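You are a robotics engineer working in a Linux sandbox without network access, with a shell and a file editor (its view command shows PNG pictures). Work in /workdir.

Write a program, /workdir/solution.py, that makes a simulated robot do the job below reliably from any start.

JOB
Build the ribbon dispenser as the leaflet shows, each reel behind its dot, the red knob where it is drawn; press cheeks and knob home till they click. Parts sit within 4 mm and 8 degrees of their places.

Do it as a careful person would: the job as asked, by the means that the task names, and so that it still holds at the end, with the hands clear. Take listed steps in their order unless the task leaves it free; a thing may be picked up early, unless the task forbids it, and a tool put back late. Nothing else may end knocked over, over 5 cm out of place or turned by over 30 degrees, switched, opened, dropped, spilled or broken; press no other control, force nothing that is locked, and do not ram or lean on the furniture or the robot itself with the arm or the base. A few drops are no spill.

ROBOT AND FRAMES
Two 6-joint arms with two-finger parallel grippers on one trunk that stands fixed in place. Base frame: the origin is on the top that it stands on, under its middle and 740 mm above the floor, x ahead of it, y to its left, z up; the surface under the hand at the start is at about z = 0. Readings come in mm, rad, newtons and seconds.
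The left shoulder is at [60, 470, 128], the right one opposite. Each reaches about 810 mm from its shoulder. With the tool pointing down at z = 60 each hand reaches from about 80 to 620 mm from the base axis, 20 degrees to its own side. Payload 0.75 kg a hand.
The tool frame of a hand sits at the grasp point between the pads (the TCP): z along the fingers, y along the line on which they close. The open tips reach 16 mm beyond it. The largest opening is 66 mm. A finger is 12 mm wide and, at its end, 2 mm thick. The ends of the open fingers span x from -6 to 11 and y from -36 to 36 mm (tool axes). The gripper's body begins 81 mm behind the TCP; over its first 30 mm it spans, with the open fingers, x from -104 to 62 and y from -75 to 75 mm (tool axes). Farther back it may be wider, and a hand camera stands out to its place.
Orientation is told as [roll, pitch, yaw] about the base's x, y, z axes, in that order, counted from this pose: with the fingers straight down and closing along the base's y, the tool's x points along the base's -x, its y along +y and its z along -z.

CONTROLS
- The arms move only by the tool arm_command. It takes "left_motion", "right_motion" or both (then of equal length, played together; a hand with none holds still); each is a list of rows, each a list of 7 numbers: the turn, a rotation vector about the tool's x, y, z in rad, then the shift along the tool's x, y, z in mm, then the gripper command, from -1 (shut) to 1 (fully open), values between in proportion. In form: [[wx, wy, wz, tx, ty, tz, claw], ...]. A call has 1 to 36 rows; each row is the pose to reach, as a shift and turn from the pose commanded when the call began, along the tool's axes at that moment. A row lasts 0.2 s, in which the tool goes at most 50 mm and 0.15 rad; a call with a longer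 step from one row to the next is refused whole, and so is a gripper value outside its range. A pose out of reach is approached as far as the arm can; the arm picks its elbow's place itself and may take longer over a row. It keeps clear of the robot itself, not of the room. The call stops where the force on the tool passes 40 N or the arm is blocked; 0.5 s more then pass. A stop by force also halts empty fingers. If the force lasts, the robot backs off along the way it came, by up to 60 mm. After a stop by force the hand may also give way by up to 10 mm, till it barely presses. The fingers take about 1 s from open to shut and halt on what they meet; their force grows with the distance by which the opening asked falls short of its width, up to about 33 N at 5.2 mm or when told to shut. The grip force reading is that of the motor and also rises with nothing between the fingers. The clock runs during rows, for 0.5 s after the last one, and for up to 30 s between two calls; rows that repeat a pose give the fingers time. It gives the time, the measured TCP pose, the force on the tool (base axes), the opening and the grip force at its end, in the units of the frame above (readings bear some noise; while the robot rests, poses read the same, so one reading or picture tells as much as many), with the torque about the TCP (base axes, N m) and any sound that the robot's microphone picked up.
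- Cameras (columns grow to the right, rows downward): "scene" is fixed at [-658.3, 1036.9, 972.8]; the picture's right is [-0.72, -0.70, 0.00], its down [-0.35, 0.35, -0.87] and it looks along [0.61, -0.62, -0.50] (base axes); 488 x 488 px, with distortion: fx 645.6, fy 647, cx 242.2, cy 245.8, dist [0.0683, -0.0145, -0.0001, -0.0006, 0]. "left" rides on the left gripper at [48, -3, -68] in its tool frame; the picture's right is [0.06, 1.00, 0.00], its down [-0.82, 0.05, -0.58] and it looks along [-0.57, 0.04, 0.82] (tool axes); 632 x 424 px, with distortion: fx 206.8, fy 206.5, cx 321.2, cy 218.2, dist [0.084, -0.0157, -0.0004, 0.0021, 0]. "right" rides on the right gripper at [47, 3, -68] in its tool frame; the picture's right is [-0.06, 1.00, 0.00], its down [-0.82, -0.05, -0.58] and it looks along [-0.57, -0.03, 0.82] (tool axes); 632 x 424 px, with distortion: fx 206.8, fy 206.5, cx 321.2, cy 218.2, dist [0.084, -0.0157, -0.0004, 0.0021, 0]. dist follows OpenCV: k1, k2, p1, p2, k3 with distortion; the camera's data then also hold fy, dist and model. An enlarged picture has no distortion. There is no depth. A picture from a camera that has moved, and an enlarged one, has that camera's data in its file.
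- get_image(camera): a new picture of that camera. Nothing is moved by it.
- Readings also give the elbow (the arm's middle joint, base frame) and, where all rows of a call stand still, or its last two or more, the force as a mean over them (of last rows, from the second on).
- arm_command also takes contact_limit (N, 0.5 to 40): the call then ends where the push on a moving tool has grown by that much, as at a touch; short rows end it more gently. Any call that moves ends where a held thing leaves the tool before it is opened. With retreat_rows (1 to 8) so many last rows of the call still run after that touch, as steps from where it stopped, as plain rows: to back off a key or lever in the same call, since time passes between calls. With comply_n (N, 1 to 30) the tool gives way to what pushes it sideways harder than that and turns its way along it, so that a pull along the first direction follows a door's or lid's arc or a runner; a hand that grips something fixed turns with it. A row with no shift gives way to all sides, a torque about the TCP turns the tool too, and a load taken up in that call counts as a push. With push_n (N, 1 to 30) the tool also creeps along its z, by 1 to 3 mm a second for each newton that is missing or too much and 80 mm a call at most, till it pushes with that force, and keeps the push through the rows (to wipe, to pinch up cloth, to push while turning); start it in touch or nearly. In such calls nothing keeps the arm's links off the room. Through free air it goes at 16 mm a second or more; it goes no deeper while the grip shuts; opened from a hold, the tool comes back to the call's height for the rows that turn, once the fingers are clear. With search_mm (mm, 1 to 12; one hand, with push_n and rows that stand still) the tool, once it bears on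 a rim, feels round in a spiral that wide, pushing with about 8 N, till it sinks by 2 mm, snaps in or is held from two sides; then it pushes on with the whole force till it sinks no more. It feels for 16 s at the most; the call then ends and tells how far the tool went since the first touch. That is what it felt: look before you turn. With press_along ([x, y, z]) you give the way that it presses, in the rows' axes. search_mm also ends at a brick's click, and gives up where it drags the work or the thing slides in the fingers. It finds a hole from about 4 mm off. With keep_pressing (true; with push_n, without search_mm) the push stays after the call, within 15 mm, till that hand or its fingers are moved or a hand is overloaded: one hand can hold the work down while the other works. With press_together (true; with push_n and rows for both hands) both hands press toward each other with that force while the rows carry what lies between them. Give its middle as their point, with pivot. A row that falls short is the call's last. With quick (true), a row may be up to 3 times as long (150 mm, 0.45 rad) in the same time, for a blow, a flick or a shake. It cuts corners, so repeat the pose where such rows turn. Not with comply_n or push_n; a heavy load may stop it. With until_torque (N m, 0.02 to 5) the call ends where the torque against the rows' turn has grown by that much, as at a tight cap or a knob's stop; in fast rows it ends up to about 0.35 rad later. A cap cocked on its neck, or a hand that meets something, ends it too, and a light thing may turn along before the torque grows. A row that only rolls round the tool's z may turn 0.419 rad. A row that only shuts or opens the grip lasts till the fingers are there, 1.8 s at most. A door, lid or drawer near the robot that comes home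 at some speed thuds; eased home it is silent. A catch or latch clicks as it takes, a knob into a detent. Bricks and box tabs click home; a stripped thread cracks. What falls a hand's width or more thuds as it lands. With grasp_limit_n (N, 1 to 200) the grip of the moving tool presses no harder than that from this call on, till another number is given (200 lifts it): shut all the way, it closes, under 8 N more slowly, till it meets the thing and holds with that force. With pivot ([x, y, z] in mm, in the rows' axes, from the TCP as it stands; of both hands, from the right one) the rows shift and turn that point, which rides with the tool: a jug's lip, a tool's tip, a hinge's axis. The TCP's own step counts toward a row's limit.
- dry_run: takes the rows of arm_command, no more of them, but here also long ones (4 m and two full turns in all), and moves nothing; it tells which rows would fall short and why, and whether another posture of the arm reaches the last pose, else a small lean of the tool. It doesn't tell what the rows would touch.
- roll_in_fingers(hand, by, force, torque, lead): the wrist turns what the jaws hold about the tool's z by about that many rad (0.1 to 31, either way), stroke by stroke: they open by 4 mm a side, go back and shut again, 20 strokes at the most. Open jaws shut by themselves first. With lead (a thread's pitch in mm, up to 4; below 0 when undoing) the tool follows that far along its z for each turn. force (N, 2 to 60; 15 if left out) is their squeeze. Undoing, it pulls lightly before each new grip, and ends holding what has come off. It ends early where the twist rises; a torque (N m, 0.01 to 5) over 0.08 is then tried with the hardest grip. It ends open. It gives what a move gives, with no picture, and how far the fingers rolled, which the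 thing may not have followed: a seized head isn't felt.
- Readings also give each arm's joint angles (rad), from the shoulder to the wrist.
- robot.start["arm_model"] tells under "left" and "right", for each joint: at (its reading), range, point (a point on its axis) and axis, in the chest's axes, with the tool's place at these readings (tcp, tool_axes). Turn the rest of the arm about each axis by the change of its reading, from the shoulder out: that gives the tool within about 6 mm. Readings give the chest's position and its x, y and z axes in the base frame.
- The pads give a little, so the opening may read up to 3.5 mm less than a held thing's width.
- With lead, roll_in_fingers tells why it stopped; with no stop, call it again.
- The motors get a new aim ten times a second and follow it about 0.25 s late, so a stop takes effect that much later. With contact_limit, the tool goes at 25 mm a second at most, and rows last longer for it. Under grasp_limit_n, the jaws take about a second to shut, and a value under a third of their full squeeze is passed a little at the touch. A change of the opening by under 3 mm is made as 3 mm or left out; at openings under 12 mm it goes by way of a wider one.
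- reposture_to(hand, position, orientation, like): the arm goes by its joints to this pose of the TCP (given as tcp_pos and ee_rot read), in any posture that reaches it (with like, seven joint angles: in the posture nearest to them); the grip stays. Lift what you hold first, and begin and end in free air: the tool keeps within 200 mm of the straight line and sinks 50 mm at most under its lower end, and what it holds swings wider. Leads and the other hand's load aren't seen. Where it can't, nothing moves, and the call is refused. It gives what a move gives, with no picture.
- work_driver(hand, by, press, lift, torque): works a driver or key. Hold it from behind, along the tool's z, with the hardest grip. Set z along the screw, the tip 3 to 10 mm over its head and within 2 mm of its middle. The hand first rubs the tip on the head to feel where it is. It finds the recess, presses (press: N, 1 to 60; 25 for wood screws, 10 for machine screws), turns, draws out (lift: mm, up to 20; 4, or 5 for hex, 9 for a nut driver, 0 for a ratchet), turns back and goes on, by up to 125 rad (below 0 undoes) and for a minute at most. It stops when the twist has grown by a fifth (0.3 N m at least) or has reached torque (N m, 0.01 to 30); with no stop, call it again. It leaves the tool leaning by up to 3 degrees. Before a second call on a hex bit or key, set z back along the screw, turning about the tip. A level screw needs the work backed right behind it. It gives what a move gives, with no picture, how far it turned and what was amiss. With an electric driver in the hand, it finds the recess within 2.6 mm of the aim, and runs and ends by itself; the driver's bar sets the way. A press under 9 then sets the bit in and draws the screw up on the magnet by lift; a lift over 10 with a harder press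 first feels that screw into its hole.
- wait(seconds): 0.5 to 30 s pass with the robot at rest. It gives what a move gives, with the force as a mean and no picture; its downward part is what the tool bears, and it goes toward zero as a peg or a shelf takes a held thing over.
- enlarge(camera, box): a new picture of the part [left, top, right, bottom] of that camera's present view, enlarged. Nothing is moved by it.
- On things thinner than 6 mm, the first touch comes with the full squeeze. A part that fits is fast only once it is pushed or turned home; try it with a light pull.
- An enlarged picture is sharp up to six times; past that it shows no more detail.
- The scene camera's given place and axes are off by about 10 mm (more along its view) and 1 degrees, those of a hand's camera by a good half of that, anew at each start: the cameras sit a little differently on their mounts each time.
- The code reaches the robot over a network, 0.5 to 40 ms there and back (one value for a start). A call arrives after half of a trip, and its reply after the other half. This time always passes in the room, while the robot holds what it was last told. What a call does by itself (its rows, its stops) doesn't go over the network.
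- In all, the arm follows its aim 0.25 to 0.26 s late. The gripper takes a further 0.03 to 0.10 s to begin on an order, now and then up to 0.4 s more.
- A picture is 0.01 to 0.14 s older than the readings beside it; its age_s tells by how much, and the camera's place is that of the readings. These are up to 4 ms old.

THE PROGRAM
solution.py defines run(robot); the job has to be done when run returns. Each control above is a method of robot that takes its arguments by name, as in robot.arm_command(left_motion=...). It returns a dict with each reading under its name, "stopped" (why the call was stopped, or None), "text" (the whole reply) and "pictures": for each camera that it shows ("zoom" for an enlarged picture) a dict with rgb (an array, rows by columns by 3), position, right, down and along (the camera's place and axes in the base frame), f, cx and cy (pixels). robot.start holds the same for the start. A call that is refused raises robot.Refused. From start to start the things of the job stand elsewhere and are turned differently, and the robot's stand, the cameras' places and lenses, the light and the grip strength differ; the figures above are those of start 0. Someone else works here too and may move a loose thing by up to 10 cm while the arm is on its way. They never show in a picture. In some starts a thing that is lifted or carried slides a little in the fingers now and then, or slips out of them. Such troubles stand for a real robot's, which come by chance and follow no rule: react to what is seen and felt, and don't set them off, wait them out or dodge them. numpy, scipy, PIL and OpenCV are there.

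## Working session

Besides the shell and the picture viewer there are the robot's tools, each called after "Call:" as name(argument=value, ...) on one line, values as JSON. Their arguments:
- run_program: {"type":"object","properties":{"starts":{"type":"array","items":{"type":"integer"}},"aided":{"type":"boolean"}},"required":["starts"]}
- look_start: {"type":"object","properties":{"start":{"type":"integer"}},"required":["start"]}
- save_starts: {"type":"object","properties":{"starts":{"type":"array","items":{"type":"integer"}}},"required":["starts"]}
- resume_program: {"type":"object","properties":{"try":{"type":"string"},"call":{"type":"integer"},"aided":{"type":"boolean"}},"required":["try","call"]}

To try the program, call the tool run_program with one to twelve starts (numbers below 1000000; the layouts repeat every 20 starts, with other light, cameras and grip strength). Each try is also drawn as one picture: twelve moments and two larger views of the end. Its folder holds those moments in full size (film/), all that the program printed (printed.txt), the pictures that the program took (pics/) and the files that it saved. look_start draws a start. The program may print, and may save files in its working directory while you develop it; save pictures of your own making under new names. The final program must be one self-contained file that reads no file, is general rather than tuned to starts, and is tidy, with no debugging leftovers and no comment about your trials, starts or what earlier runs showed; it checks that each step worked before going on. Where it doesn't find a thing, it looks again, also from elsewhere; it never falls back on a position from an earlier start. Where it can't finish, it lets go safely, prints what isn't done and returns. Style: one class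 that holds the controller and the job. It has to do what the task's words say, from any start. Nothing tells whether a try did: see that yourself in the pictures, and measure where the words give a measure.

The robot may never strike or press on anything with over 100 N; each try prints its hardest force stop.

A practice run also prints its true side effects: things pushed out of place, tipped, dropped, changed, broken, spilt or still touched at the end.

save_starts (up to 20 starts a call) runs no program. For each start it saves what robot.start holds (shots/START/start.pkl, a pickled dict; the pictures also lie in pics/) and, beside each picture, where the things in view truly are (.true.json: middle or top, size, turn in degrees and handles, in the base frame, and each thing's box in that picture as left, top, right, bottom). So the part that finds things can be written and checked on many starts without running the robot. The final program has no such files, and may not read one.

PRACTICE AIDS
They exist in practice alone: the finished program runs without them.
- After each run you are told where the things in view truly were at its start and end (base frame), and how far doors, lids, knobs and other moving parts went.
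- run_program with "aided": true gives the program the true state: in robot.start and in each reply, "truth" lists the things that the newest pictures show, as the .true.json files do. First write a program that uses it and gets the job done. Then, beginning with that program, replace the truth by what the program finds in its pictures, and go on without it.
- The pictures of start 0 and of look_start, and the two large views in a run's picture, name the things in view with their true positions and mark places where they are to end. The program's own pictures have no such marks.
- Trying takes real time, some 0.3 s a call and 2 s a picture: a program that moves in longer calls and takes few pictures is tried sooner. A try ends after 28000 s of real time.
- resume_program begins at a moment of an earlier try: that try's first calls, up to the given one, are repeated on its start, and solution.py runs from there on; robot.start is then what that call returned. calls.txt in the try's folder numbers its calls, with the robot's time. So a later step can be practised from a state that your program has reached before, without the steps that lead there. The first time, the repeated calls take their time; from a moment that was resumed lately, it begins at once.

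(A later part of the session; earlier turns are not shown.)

```bash
cd /workdir/runs; for d in 015_*; do echo $d; grep -h 'TRIAL\|SETBACK\|Error\|plan\|thumb\|heard' $d/out.txt | sed 's/  */ /g; s/, /,/g' | cut -c1-230; done
```

```text
015_start13
[62] plan pink cheek 0.09052499345874904 left 50 (460.4,119.4,41.2) z[-0. -0.21 -0.98] yaw 89.8 (250.1,81.3,45.6) z[-0. -0.21 -0.98] yaw 89.6
[87] TRIAL A left 50 BAD [-0.5 3.4 -0.1 1. -1.9 12.6] grip [ 3.9 2. -1.2] base [-0. -0.1 0.2] [([-4.7,1.5,0.1],1),([-2.1,1.8,-0.1],4),([2.4,-0.5,8.2],11)]
[101] TRIAL B left 50 OK [-0.4 2.7 -0.9 7.2 -1.4 6.3] grip [ 3.6 -0.4 -0.7] base [0. 0. 0.] [([6.9,0.2,-6.4],9)]
[105] SETBACK the base is not where it was
[109] plan purple cheek 0.3737384136298959 left 50 (461.9,43.3,40.2) z[-0.03 -0.41 -0.91] yaw 90.8 (248.1,-118.2,47.1) z[-0.01 -0.43 -0.9 ] yaw 89.9
[140] TRIAL A left 50 OK [-0.1 -0.5 -0.1 0.8 0.4 3.2] grip [-0.2 0.1 -0.1] base [-0. -0.1 -0.4] [([-4.3,-0.5,3.0],0),([-2.5,1.3,2.4],1),([-0.6,1.0,-0.6],0)]
[152] TRIAL B left 50 BAD [ 0.4 -1.2 0. 2.9 1. 13.1] grip [-0.2 -0. -0. ] base [-0.2 0.2 -0. ] [([-2.7,-1.7,1.6],2)]
[168] TRIAL C left 50 BAD [ 1.3 3.5 0.7 1.7 4.3 23.4] grip [ 5.4 1.9 -2. ] base [-0. 0.1 -0.2] [([-1.2,-0.0,5.5],0),([-2.8,0.8,-12.4],5),([-4.6,5.5,19.1],-1)]
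[181] TRIAL D left 50 OK [-0.7 0.9 -1. 0.3 0.1 2. ] grip [ 2.1 0.6 -1.3] base [ 0.2 -0.3 -0.2] [([-0.2,0.1,2.5],0),([-1.2,-1.1,-10.3],4)]
[195] TRIAL E left 50 BAD [-0.9 1. -0.1 4.5 -3. 21.6] grip [ 2.8 1. -1.7] base [-0.2 0.4 0.2] [([-0.8,0.4,1.0],0),([-2.3,0.4,-11.5],2),([-5.5,1.9,17.1],-1)]
[210] TRIAL A left 50 BAD [ 0.6 -0.5 -0.3 0.6 -0.3 9.2] grip [-0.4 -0.4 0.1] base [ 0.2 -0.6 -0. ] [([-4.0,-0.5,3.1],0),([-2.0,1.3,3.5],2),([-0.2,-0.4,5.1],0)]
[221] TRIAL B left 50 BAD [ 0.2 4. 0.2 -0.1 0.3 11.7] grip [ 4.8 2.2 -1.6] base [ 0.2 -0.8 0.2] [([2.2,-0.8,-0.1],1)]
[235] TRIAL C left 50 BAD [ 1.6 2.6 0.2 3.4 6.4 19. ] grip [ 4. 1. -2.3] base [ 0.2 -0. 0.8] [([0.8,0.2,1.0],-1),([2.9,1.4,-9.6],2),([4.5,7.3,14.3],-1)]
[246] TRIAL D left 50 OK [ 1.2 -0.1 -1.3 -0.6 0.4 1. ] grip [ 1.7 2.4 -2.1] base [-0.1 -0.2 0. ] [([-0.3,-0.6,2.3],0),([-2.2,-0.6,-10.6],-1)]
[262] TRIAL E left 50 BAD [ 1.2 0.8 0.3 5.6 -0.5 21.5] grip [ 2.8 -0.3 -1.8] base [-0.2 0.3 -0. ] [([0.2,-1.0,0.7],0),([-2.1,-1.1,-5.0],2),([-6.3,0.3,16.2],1)]
[279] TRIAL A left 50 OK [ 0.7 1.8 -0.3 1.4 0.1 5.7] grip [ 2. 0.1 -0.4] base [ 0.1 -0.1 -0.2] [([-2.2,1.5,2.7],0),([-0.4,3.3,0.8],2),([1.6,0.8,1.8],0)]
[288] TRIAL B left 50 BAD [-0.9 0.5 0.3 9.7 -1.9 11.5] grip [ 2.4 -1.7 2. ] base [ 0.1 -0.6 0. ] [([7.0,-1.2,0.2],9)]
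[303] TRIAL C left 50 BAD [ 1. -1.4 0.6 3.7 6. 17.5] grip [0. 0. 0.] base [-0. -0.2 -0. ] [([-0.2,-0.8,-0.2],-1),([9.2,0.1,-9.4],1),([3.7,6.6,14.1],-1)]
[315] TRIAL D left 50 OK [ 0.7 -1.9 1.4 7.7 -2.7 1.2] grip [0. 0. 0.] base [-0.1 0.2 -0. ] [([-0.0,0.0,0.8],0),([-7.3,1.9,-11.0],10)]
[330] TRIAL E left 50 BAD [ 0.5 -1.7 0.5 5.1 5. 18.7] grip [0. 0. 0.] base [ 0. -0.1 0.2] [([-0.2,-0.3,0.9],-1),([-2.5,-2.1,-15.7],3),([-4.5,5.8,14.9],0)]
[363] thumb 5 [ 0.08 -0.17 0.04 0.79 2.09 4.27] [0.5 0.5 0.3]
[364] thumb 10 [-0.64 0.42 0.05 -0.33 0.55 -0.64] [-0.4 -0.5 0.7]
[365] thumb 15 [-1.34 0.55 0.16 -1.24 -2.32 -5.52] [0.1 0.2 0.5]
[366] thumb 20 [ -2.06 1.14 0.04 -2.56 -3.47 -10.03] [ 0.2 -0.5 0.5]
[367] thumb 25 [ -2.6 1.4 0.03 -3.38 -5.63 -13.3 ] [-0.8 -0.7 0.1]
[368] thumb 30 [ -2.95 1.54 0.02 -3.78 -6.21 -16.47] [-0.7 0.9 0.4]
[369] thumb 35 [ -3.42 1.74 0.01 -4.68 -8.09 -20.34] [-0.6 0.4 0.1]
[370] thumb 40 [ -4.37 2.26 0.1 -5.91 -10.53 -25.56] [0.5 0.5 1.1]
[371] thumb 45 [ -4.91 2.51 0.07 -7.21 -12.89 -30.33] [0.9 0.6 1.4]
[372] thumb 50 [ -5.38 2.83 -0.01 -7.93 -14.25 -33.28] [0.6 0.4 1.3]
[373] thumb 55 [ -5.92 3.08 -0.04 -9.23 -16.62 -37.74] [0.5 0.8 0.5]
[374] thumb 60 [ -6.45 3.33 0.11 -9.66 -17.9 -38.31] [-0.7 -0.3 7.1]
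[375] thumb 65 [ -6.45 3.33 0.11 -9.66 -17.8 -38.41] [-0.6 1. 12. ]
015_start3
[62] plan pink cheek 0.0848392269661636 left 50 (465.5,174.1,38.8) z[-0.03 0.2 -0.98] yaw -90.6 (242.9,81.3,45.6) z[-0. -0.21 -0.98] yaw 89.9
[92] TRIAL A left 50 OK [-1.2 -3.5 -0.5 3.8 -0.5 5.2] grip [-3.3 -3. 0.4] base [-0. -0.2 -0. ] [([-4.3,1.2,1.7],0),([-2.1,1.9,-0.0],1),([0.0,0.1,1.6],0)]
[106] TRIAL B left 50 OK [-0.7 0.9 -0.6 4.2 -0.7 3.8] grip [ 1.5 -0.9 -0.8] base [-0. 0.2 0.2] [([2.6,-0.3,-8.7],7)]
[118] TRIAL C left 50 BAD [1. 1.1 0.2 1.6 0.2 9.9] grip [ 1.7 0.9 -1.1] base [-0.2 0.5 -0.3] [([0.9,0.8,-0.3],0),([1.6,0.2,-12.1],2),([2.2,0.6,5.8],4)]
[132] TRIAL D left 50 OK [-0.1 -0.4 -0.2 1.3 0.3 1.9] grip [ 1.4 0.4 -1.1] base [ 0. -0.3 -0.1] [([-1.2,-0.9,1.5],1),([-1.2,0.2,-10.3],5)]
[143] TRIAL E left 50 BAD [-1.2 1. -0.5 5.5 1.6 13.2] grip [ 2.1 1.1 -2.1] base [ 0. -0. -0.] [([0.4,-1.9,1.5],0),([-1.5,1.7,-13.5],5),([-6.7,-1.8,8.3],0)]
[159] TRIAL A left 50 OK [-0.8 -2.6 0.2 4.2 -0.5 4.8] grip [-2.6 -3.1 0.7] base [-0. 0.2 -0. ] [([-3.7,1.0,2.6],0),([-1.8,1.1,0.7],5),([0.4,-0.1,1.7],0)]
[169] TRIAL B left 50 OK [-0.2 1.6 -0.3 4. -0.6 4.9] grip [ 2.1 -0.7 -0.9] base [ 0. 0.1 -0.4] [([3.1,-0.3,-7.4],9)]
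[180] TRIAL C left 50 OK [ 0.6 -1.2 -0.7 2.4 -0.1 8.6] grip [-0.9 -1.1 -0.2] base [-0.4 0.7 -0.4] [([0.6,-0.7,-1.1],0),([0.8,-0.3,-11.7],4),([0.9,0.6,5.1],3)]
[192] TRIAL D left 50 BAD [ 0.7 -1.6 -0.6 3.5 5.1 10.1] grip [0. 0. 0.] base [ 0.1 -0.2 0.1] [([-0.8,-1.7,2.4],1),([-2.6,-4.0,-1.3],7)]
[204] TRIAL E left 50 OK [-6.6 -1. -1.7 4.2 -1.2 8.8] grip [0. 0. 0.] base [0. 0. 0.] [([0.1,0.2,-0.6],1),([-3.3,0.9,-5.1],10)]
[216] TRIAL A left 50 OK [ 0.2 -0.5 0.1 4.8 0.1 8.5] grip [0. 0. 0.] base [0. 0. 0.] [([-0.3,3.8,2.3],0),([2.7,1.4,2.6],0),([4.1,-0.4,5.3],3)]
[228] TRIAL B left 50 OK [ 0.7 -1.2 -0.2 7.3 0.3 7.8] grip [0. 0. 0.] base [0. 0. 0.] [([6.6,-0.0,-3.5],7)]
[232] SETBACK the base is not where it was
[236] plan purple cheek 0.3888102809719093 left 50 (461.9,94.4,44.1) z[ 0.01 -0.42 -0.91] yaw 89.4 (242.7,-117.8,47.0) z[-0.01 -0.43 -0.9 ] yaw 89.1
[264] TRIAL A left 50 OK [-0.1 -1.4 -0.2 -0. 0.8 2.3] grip [-1.4 -0.4 0.4] base [0. 0. 0.] [([-2.5,0.4,2.5],-2),([-0.1,0.5,2.7],1),([1.5,0.3,-0.5],0)]
[274] TRIAL B left 50 BAD [-1. 4.3 -0. 0.7 -1.4 12.7] grip [ 5.6 2.2 -2.2] base [-0. 0. -0.1] [([-3.0,-1.4,0.5],6)]
[290] TRIAL C left 50 BAD [ 2. -0.4 -0.5 2.8 3.6 17. ] grip [ 0.9 0.8 -2.2] base [-0.1 0.6 0.2] [([-0.3,1.1,-1.0],1),([1.6,-0.2,-12.8],4),([4.2,2.9,12.3],0)]
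[305] TRIAL D left 50 OK [ 0.7 -2.4 -1.4 10.7 3. 6.6] grip [0. 0. 0.] base [ 0. 0.2 -0. ] [([-0.5,-0.5,1.7],-1),([-9.7,-2.6,-4.7],8)]
[321] TRIAL E left 50 BAD [ 0.9 -1.5 0.4 4.5 3.4 17.7] grip [0. 0. 0.] base [-0.2 0.4 -0.1] [([0.3,-0.3,0.7],0),([-9.2,-0.3,-15.1],1),([-4.3,2.9,14.3],-1)]
[332] TRIAL A left 50 OK [ 0. 0.4 -0.3 -0.2 -1.6 4. ] grip [0. 0. 0.] base [0. 0. 0.] [([-1.8,-0.8,2.5],-1),([-0.4,1.8,-3.6],-1),([-1.1,2.1,0.6],-1)]
[341] TRIAL B left 50 OK [ 0.7 -2. 0.2 12.4 -0.2 -4.4] grip [0. 0. 0.] base [0. 0. 0.] [([11.6,0.7,-15.8],4)]
[352] TRIAL C left 50 OK [-2.6 0.9 -0.1 5. -0.1 -3.3] grip [0. 0. 0.] base [0. 0. 0.] [([-1.0,0.2,0.2],-1),([4.5,0.5,-16.6],7)]
[367] TRIAL D left 50 OK [ 0.6 -2.6 -0. 4.4 0.5 -4.7] grip [0. 0. 0.] base [0. 0. 0.] [([-1.8,0.7,1.8],0),([-3.5,-0.1,-15.9],9)]
[379] TRIAL E left 50 OK [-5.3 -2. 0.2 5.8 0.2 -2.3] grip [0. 0. 0.] base [0. 0. 0.] [([0.5,-1.8,-0.1],-1),([-4.6,2.2,-16.1],5)]
[395] TRIAL A left 50 OK [ 0.3 -0.1 -0.2 1.5 -1. 6.1] grip [0. 0. 0.] base [ 0.2 -0.3 -0.7] [([-0.7,0.1,0.7],0),([0.9,-0.6,0.3],-1),([-0.4,1.8,2.4],0)]
[409] TRIAL B left 50 OK [ 0.5 -1.4 0.1 8.5 0.5 -4.6] grip [0. 0. 0.] base [0. 0. 0.] [([7.5,-0.2,-15.7],4)]
[424] TRIAL C left 50 OK [-3.1 0.6 -1.2 7.3 2.2 -3. ] grip [0. 0. 0.] base [ 0.1 -0.1 0.1] [([0.8,0.5,4.2],0),([7.0,2.8,-16.4],10)]
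[436] TRIAL D left 50 OK [ 0.4 -2.2 1.2 5.5 1.2 -4.9] grip [0. 0. 0.] base [0. 0. 0.] [([-1.0,-0.0,1.7],0),([-4.7,-1.1,-16.0],10)]
[448] TRIAL E left 50 OK [-4.7 -2.4 0.7 3.1 -2.3 -2.9] grip [0. 0. 0.] base [0. 0. 0.] [([1.9,-0.8,0.3],0),([-2.4,-0.1,-16.9],6)]
[480] thumb 5 [-0.09 0.06 0.25 -0.13 -0.32 2.88] [ 0.5 -0.4 -0.2]
[481] thumb 10 [-0.43 0.24 0.25 -0.33 -0.82 -0.32] [-1.2 -0.5 0.7]
[482] thumb 15 [-1.06 0.54 0.25 -1.72 -2.93 -4.22] [0.5 1.2 0.5]
[483] thumb 20 [-1.57 0.78 0.24 -2.31 -4.63 -7.62] [ 0.4 -0.8 0.5]
[484] thumb 25 [ -2.36 1.19 0.23 -3.6 -6.63 -13.22] [-0.4 -0.4 0.1]
[485] thumb 30 [ -2.82 1.37 0.22 -4.3 -8.23 -15.82] [0.7 0.6 1.4]
[486] thumb 35 [ -3.33 1.67 0.21 -5.49 -9.93 -20.32] [-0.1 -0.4 0.7]
[487] thumb 40 [ -4.12 2.08 0.3 -6.28 -12.03 -24.92] [-0.2 -1.1 1. ]
[488] thumb 45 [ -4.52 2.32 0.29 -7.18 -13.63 -28.32] [ 0.4 -0.9 1.1]
[489] thumb 50 [ -5.43 2.73 0.25 -8.17 -15.43 -32.63] [0.5 1.4 0.3]
[490] thumb 55 [ -5.77 2.91 0.29 -9.86 -18.13 -36.13] [0.8 0.3 0.6]
[491] thumb 60 [ -6.34 3.15 0.27 -10.35 -19.33 -38.03] [0.7 0. 4.5]
[492] thumb 65 [ -6.23 3.15 0.27 -10.36 -19.23 -38.23] [ 0.2 0. 10.4]
015_start8
[77] plan pink cheek 2.2453187136156396 left 10 (483.3,64.4,50.1) z[ 0.3 0. -0.95] yaw 178.7 (247.1,81.1,57.0) z[ 0.34 -0. -0.94] yaw 179.6
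[105] TRIAL A left 10 OK [-1.6 1.1 0.2 -0.2 1.7 5.5] grip [ 1.6 0. -2.4] base [ 0.1 0.5 -0. ] [([-4.2,1.0,2.0],0),([-2.3,0.3,0.1],0),([-0.4,2.5,-0.0],2)]
[119] TRIAL B left 10 OK [ 0.4 -0.2 0.6 -0.2 6.9 2. ] grip [ 0.1 1.1 -0.8] base [-0.1 0. 0. ] [([-0.2,8.4,-10.0],5)]
[129] TRIAL C left 10 BAD [-4.4 -4.5 -1.5 2.7 -1.5 16.6] grip [ 1.7 1.2 -2.2] base [ 0.2 -0.1 -0.1] [([-2.1,0.6,3.5],4),([-2.2,0.8,2.0],8)]
[141] TRIAL D left 10 OK [-0.3 0.5 -0.1 -0.6 6. 4.9] grip [ 1.1 0.5 -1.5] base [-0. -0. -0.1] [([0.8,-0.6,2.6],0),([0.2,-6.7,-7.2],2)]
[156] TRIAL E left 10 OK [-6.4 -1.5 -1.4 -0.2 0.3 6.3] grip [ 0.9 -0.3 -1. ] base [0.1 0. 0. ] [([0.6,1.0,1.5],1),([0.4,2.4,-8.7],11)]
[172] TRIAL A left 10 BAD [-2.5 -0.3 -0.5 5.8 0.3 16.8] grip [ 1. 0.2 -0.1] base [0.1 0.2 0.4] [([-7.1,0.5,6.9],4),([-5.4,1.1,9.7],4),([-5.1,-0.2,13.6],14)]
```

```bash
cd /workdir/dev; ls -la; wc -l *.py; cat build.py; cat geom.py kin.py
```

```text
total 444
drwxr-xr-x 2 agent agent  4096 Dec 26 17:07 .
drwxr-xr-x 7 agent agent  4096 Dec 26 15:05 ..
-rw-r--r-- 1 agent agent   226 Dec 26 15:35 build.py
-rw-r--r-- 1 agent agent 20626 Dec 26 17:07 ctl.py
-rw-r--r-- 1 agent agent  3152 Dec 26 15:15 ctl0.py
-rw-r--r-- 1 agent agent  3890 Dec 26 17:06 devtail.py
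-rw-r--r-- 1 agent agent   496 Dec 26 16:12 dv.py
-rw-r--r-- 1 agent agent  1940 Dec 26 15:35 e1.py
-rw-r--r-- 1 agent agent  1265 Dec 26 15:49 e2.py
-rw-r--r-- 1 agent agent   787 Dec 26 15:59 e3.py
-rw-r--r-- 1 agent agent   674 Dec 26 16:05 e4.py
-rw-r--r-- 1 agent agent   803 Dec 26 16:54 e5.py
-rw-r--r-- 1 agent agent  1585 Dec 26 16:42 e6.py
-rw-r--r-- 1 agent agent  3025 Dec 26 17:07 e7.py
-rw-r--r-- 1 agent agent  9811 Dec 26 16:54 find.py
-rw-r--r-- 1 agent agent 14446 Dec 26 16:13 fit.py
-rw-r--r-- 1 agent agent 56406 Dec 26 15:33 fk0c.pkl
-rw-r--r-- 1 agent agent 56406 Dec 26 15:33 fk15c.pkl
-rw-r--r-- 1 agent agent  9810 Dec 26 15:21 fk3.pkl
-rw-r--r-- 1 agent agent 59477 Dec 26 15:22 fk3b.pkl
-rw-r--r-- 1 agent agent  1851 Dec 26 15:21 geom.py
-rw-r--r-- 1 agent agent  2184 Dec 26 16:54 grips.py
-rw-r--r-- 1 agent agent 13326 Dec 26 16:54 job.py
-rw-r--r-- 1 agent agent  4532 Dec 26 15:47 kin.py
-rw-r--r-- 1 agent agent  1689 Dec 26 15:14 meas.py
-rw-r--r-- 1 agent agent   960 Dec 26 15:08 mont.py
-rw-r--r-- 1 agent agent  2310 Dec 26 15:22 shapecal.py
-rw-r--r-- 1 agent agent  4320 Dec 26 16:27 shapes.py
-rw-r--r-- 1 agent agent   486 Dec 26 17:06 sheet.py
-rwxr-xr-x 1 agent agent   300 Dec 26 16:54 show.sh
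-rw-r--r-- 1 agent agent   875 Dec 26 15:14 t1.py
-rw-r--r-- 1 agent agent  3746 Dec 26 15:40 t10.py
-rw-r--r-- 1 agent agent   840 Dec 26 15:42 t11.py
-rw-r--r-- 1 agent agent   788 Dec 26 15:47 t12.py
-rw-r--r-- 1 agent agent   827 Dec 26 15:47 t13.py
-rw-r--r-- 1 agent agent  1037 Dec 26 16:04 t14.py
-rw-r--r-- 1 agent agent   663 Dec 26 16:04 t15.py
-rw-r--r-- 1 agent agent   614 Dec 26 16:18 t16.py
-rw-r--r-- 1 agent agent   565 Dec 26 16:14 t17.py
-rw-r--r-- 1 agent agent   258 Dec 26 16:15 t18.py
-rw-r--r-- 1 agent agent   879 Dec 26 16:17 t19.py
-rw-r--r-- 1 agent agent  2844 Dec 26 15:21 t2.py
-rw-r--r-- 1 agent agent   434 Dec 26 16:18 t20.py
-rw-r--r-- 1 agent agent   761 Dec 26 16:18 t21.py
-rw-r--r-- 1 agent agent  1582 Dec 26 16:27 t22.py
-rw-r--r-- 1 agent agent   395 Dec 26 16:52 t23.py
-rw-r--r-- 1 agent agent   515 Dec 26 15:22 t3.py
-rw-r--r-- 1 agent agent  1718 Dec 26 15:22 t4.py
-rw-r--r-- 1 agent agent   940 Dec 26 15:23 t5.py
-rw-r--r-- 1 agent agent  1074 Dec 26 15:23 t6.py
-rw-r--r-- 1 agent agent  1844 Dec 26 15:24 t7.py
-rw-r--r-- 1 agent agent  2762 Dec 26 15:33 t8.py
-rw-r--r-- 1 agent agent  1628 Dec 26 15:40 t9.py
-rw-r--r-- 1 agent agent   480 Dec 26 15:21 viz.py
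     7 build.py
   399 ctl.py
    61 ctl0.py
    68 devtail.py
    10 dv.py
    28 e1.py
    25 e2.py
    14 e3.py
    15 e4.py
    19 e5.py
    26 e6.py
    49 e7.py
   189 find.py
   311 fit.py
    77 geom.py
    52 grips.py
   269 job.py
    94 kin.py
    27 meas.py
    16 mont.py
    36 shapecal.py
    82 shapes.py
     9 sheet.py
    13 t1.py
    54 t10.py
    15 t11.py
     9 t12.py
    14 t13.py
    20 t14.py
    11 t15.py
     9 t16.py
    11 t17.py
     7 t18.py
    23 t19.py
    52 t2.py
     6 t20.py
    11 t21.py
    30 t22.py
    12 t23.py
    10 t3.py
    29 t4.py
    12 t5.py
    19 t6.py
    35 t7.py
    47 t8.py
    30 t9.py
    11 viz.py
  2373 total
import sys,re
out=[]
for f in sys.argv[1:]:
    s=open('/workdir/dev/'+f+'.py').read()
    if '#<<\n' in s: s=s.split('#<<\n',1)[1]
    out.append(s.strip('\n'))
open('/workdir/solution.py','w').write('\n\n\n'.join(out)+'\n')
from types import SimpleNamespace as Record

import cv2
import numpy as np
from scipy.spatial import ConvexHull
from scipy.spatial.transform import Rotation

EX, EY, EZ = np.eye(3)
DEG = np.pi / 180


# ---------------------------------------------------------------- rigid motions

def unit(v):
    v = np.asarray(v, float)
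    return v / np.maximum(np.linalg.norm(v, axis=-1, keepdims=True), 1e-9)


def turn(vector):
    return Rotation.from_rotvec(np.asarray(vector, float)).as_matrix()


def turn_of(matrix):
    return Rotation.from_matrix(matrix[:3, :3]).as_rotvec()


def frame(place=(0, 0, 0), axes=None):
    T = np.eye(4)
    T[:3, 3] = place
    if axes is not None:
        T[:3, :3] = axes
    return T


def inv(T):
    return frame(-T[:3, :3].T @ T[:3, 3], T[:3, :3].T)


def apply(T, points):
    return np.asarray(points, float) @ T[:3, :3].T + T[:3, 3]


def nudged(T, twist):
    """T turned about its own origin by twist[:3] and shifted by twist[3:], in outer axes."""
    return frame(T[:3, 3] + twist[3:], turn(twist[:3]) @ T[:3, :3])


def shifted(T, shift):
    return frame(T[:3, 3] + shift, T[:3, :3])


def twist_between(A, B):
    """The twist that nudges A onto B."""
    return np.r_[turn_of(B[:3, :3] @ A[:3, :3].T), B[:3, 3] - A[:3, 3]]


def flat(x, y, z, yaw):
    return frame((x, y, z), turn(EZ * yaw))


def heading(vector):
    return float(np.arctan2(vector[1], vector[0]))


def wrap(angle, period=2 * np.pi):
    return (angle + period / 2) % period - period / 2


def tool_axes(yaw=0.0, pitch=0.0, roll=0.0):
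    return Rotation.from_euler('xyz', [roll, pitch, yaw]).as_matrix() @ np.diag([-1.0, 1, -1])


def axes_with_z(z, x_hint=EZ):
    z = unit(z)
    y = np.cross(z, x_hint)
    y = unit(y if np.linalg.norm(y) > 0.05 else np.cross(z, EX + 0.3 * EY))
    return np.column_stack([np.cross(y, z), y, z])
from geom import *
#<<
# ---------------------------------------------------------------- arm kinematics

JOINTS = [0, 1, 3, 4, 5, 6]
ERROR_SD = np.r_[np.array([1, 1, 1, 3, 3, 3]) * DEG, [0.3 * DEG] * 3, [1.5] * 3, [0.5 * DEG] * 3, [1.0] * 3]


def arm_chain(model, chest):
    u, _, v = np.linalg.svd(np.array(model['tool_axes']).T)
    limits = np.array(model['range'])[JOINTS] + [0.08, -0.08]
    limits[2, 0], limits[4, 1] = 0.45, 1.85
    return Record(axes=unit(np.array(model['axis'])[JOINTS]) @ chest[:3, :3].T, limits=limits,
                  points=apply(chest, np.array(model['point'])[JOINTS]),
                  at=np.array(model['at'])[JOINTS], tool=chest @ frame(model['tcp'], u @ v))


def corrected(chain, errors):
    """The chain with its joint offsets, the twist of its foot and the twist of its tool applied."""
    foot, tool = nudged(np.eye(4), errors[6:12]), nudged(np.eye(4), errors[12:])
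    return Record(axes=chain.axes @ foot[:3, :3].T, points=apply(foot, chain.points), limits=chain.limits,
                  at=chain.at - errors[:6], tool=foot @ chain.tool @ tool)


def forward(chain, q):
    """The tool's pose at joint angles q, and its twist for a turn of each joint."""
    T, axes, points = np.eye(4), [], []
    turns = Rotation.from_rotvec(chain.axes * (q - chain.at)[:, None]).as_matrix()
    for R, axis, point in zip(turns, chain.axes, chain.points):
        axes.append(T[:3, :3] @ axis)
        points.append(apply(T, point))
        T = T @ frame(point - R @ point, R)
    T = T @ chain.tool
    return T, np.hstack([axes, np.cross(axes, T[:3, 3] - np.array(points))]).T


def joints_for(chain, T, q, bounded=True):
    """The joint angles nearest to q for a tool pose, and by how far (mm) they miss it."""
    scale = np.array([200.0, 200, 200, 1, 1, 1])
    for _ in range(20):
        here, J = forward(chain, q)
        miss, J = twist_between(here, T) * scale, J * scale[:, None]
        step = np.linalg.solve(J.T @ J + 25 * np.eye(6), J.T @ miss)
        step *= min(1.0, 0.5 / max(np.abs(step).max(), 1e-9))
        before, q = q, np.clip(q + step, *chain.limits.T) if bounded else q + step
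        if np.abs(q - before).max() < 5e-5:
            break
    return q, float(np.linalg.norm(miss))


def posture_for(chain, T):
    """The elbow-up joint angles for a tool pose, and by how far (mm) they miss it."""
    outward = T[:3, 3] - 200 * T[:3, 2] - chain.points[0]
    swing = wrap(heading(outward) - heading(chain.points[4] - chain.points[0])) * chain.axes[0, 2]
    q = np.array([chain.at[0] + swing, 0.3, 1.5, 0.0, 1.2, 0.0])
    here = forward(chain, q)[0]
    local = inv(here) @ T
    q[5] = -np.arctan2(local[1, 0] - local[0, 1], local[0, 0] + local[1, 1])
    q[5] *= -np.sign(chain.axes[5] @ chain.tool[:3, 2])
    return joints_for(chain, T, q)


def carried(lever):
    """The matrix that takes a twist about one point to the same twist about a point at lever from it."""
    return np.block([[np.eye(3), np.zeros((3, 3))], [np.cross(np.eye(3), lever).T, np.eye(3)]])


def calibrate(arms, sightings, rests):
    """Fits the arms' errors, and the places where the base rested flat, to all sightings of it."""
    used = sorted({s.rest for s in sightings})
    n = 18 * len(arms)
    for _ in range(4):
        H = np.diag(np.r_[np.tile(ERROR_SD ** -2, len(arms)), np.full(3 * len(used), 1e-9)])
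        g = -np.r_[np.concatenate([arm.errors / ERROR_SD ** 2 for arm in arms]), np.zeros(3 * len(used))]
        for s in sightings:
            hand, joints = forward(s.arm.true, s.q)
            seen = hand @ s.relative
            i, k = 18 * [arm is s.arm for arm in arms].index(True), n + 3 * used.index(s.rest)
            moves = np.hstack([joints, carried(hand[:3, 3]), np.kron(np.eye(2), hand[:3, :3])])
            J = np.zeros((6, len(g)))
            J[:, i:i + 18] = carried(seen[:3, 3] - hand[:3, 3]) @ moves
            J[2:5, k:k + 3] = -np.eye(3)
            miss = twist_between(seen, rests[s.rest])
            s.misfit = miss @ s.weight @ miss
            weight = s.weight / (1 + s.misfit / 60) if s.tried else s.weight
            s.tried = True
            H += J.T @ weight @ J
            g += J.T @ weight @ miss
        step = np.linalg.solve(H, g)
        for i, arm in enumerate(arms):
            arm.errors = arm.errors + step[18 * i:18 * i + 18]
            arm.true = corrected(arm.chain, arm.errors)
        for k, rest in enumerate(used):
            rests[rest] = nudged(rests[rest], np.r_[0, 0, step[n + 3 * k:n + 3 * k + 3], 0])
```

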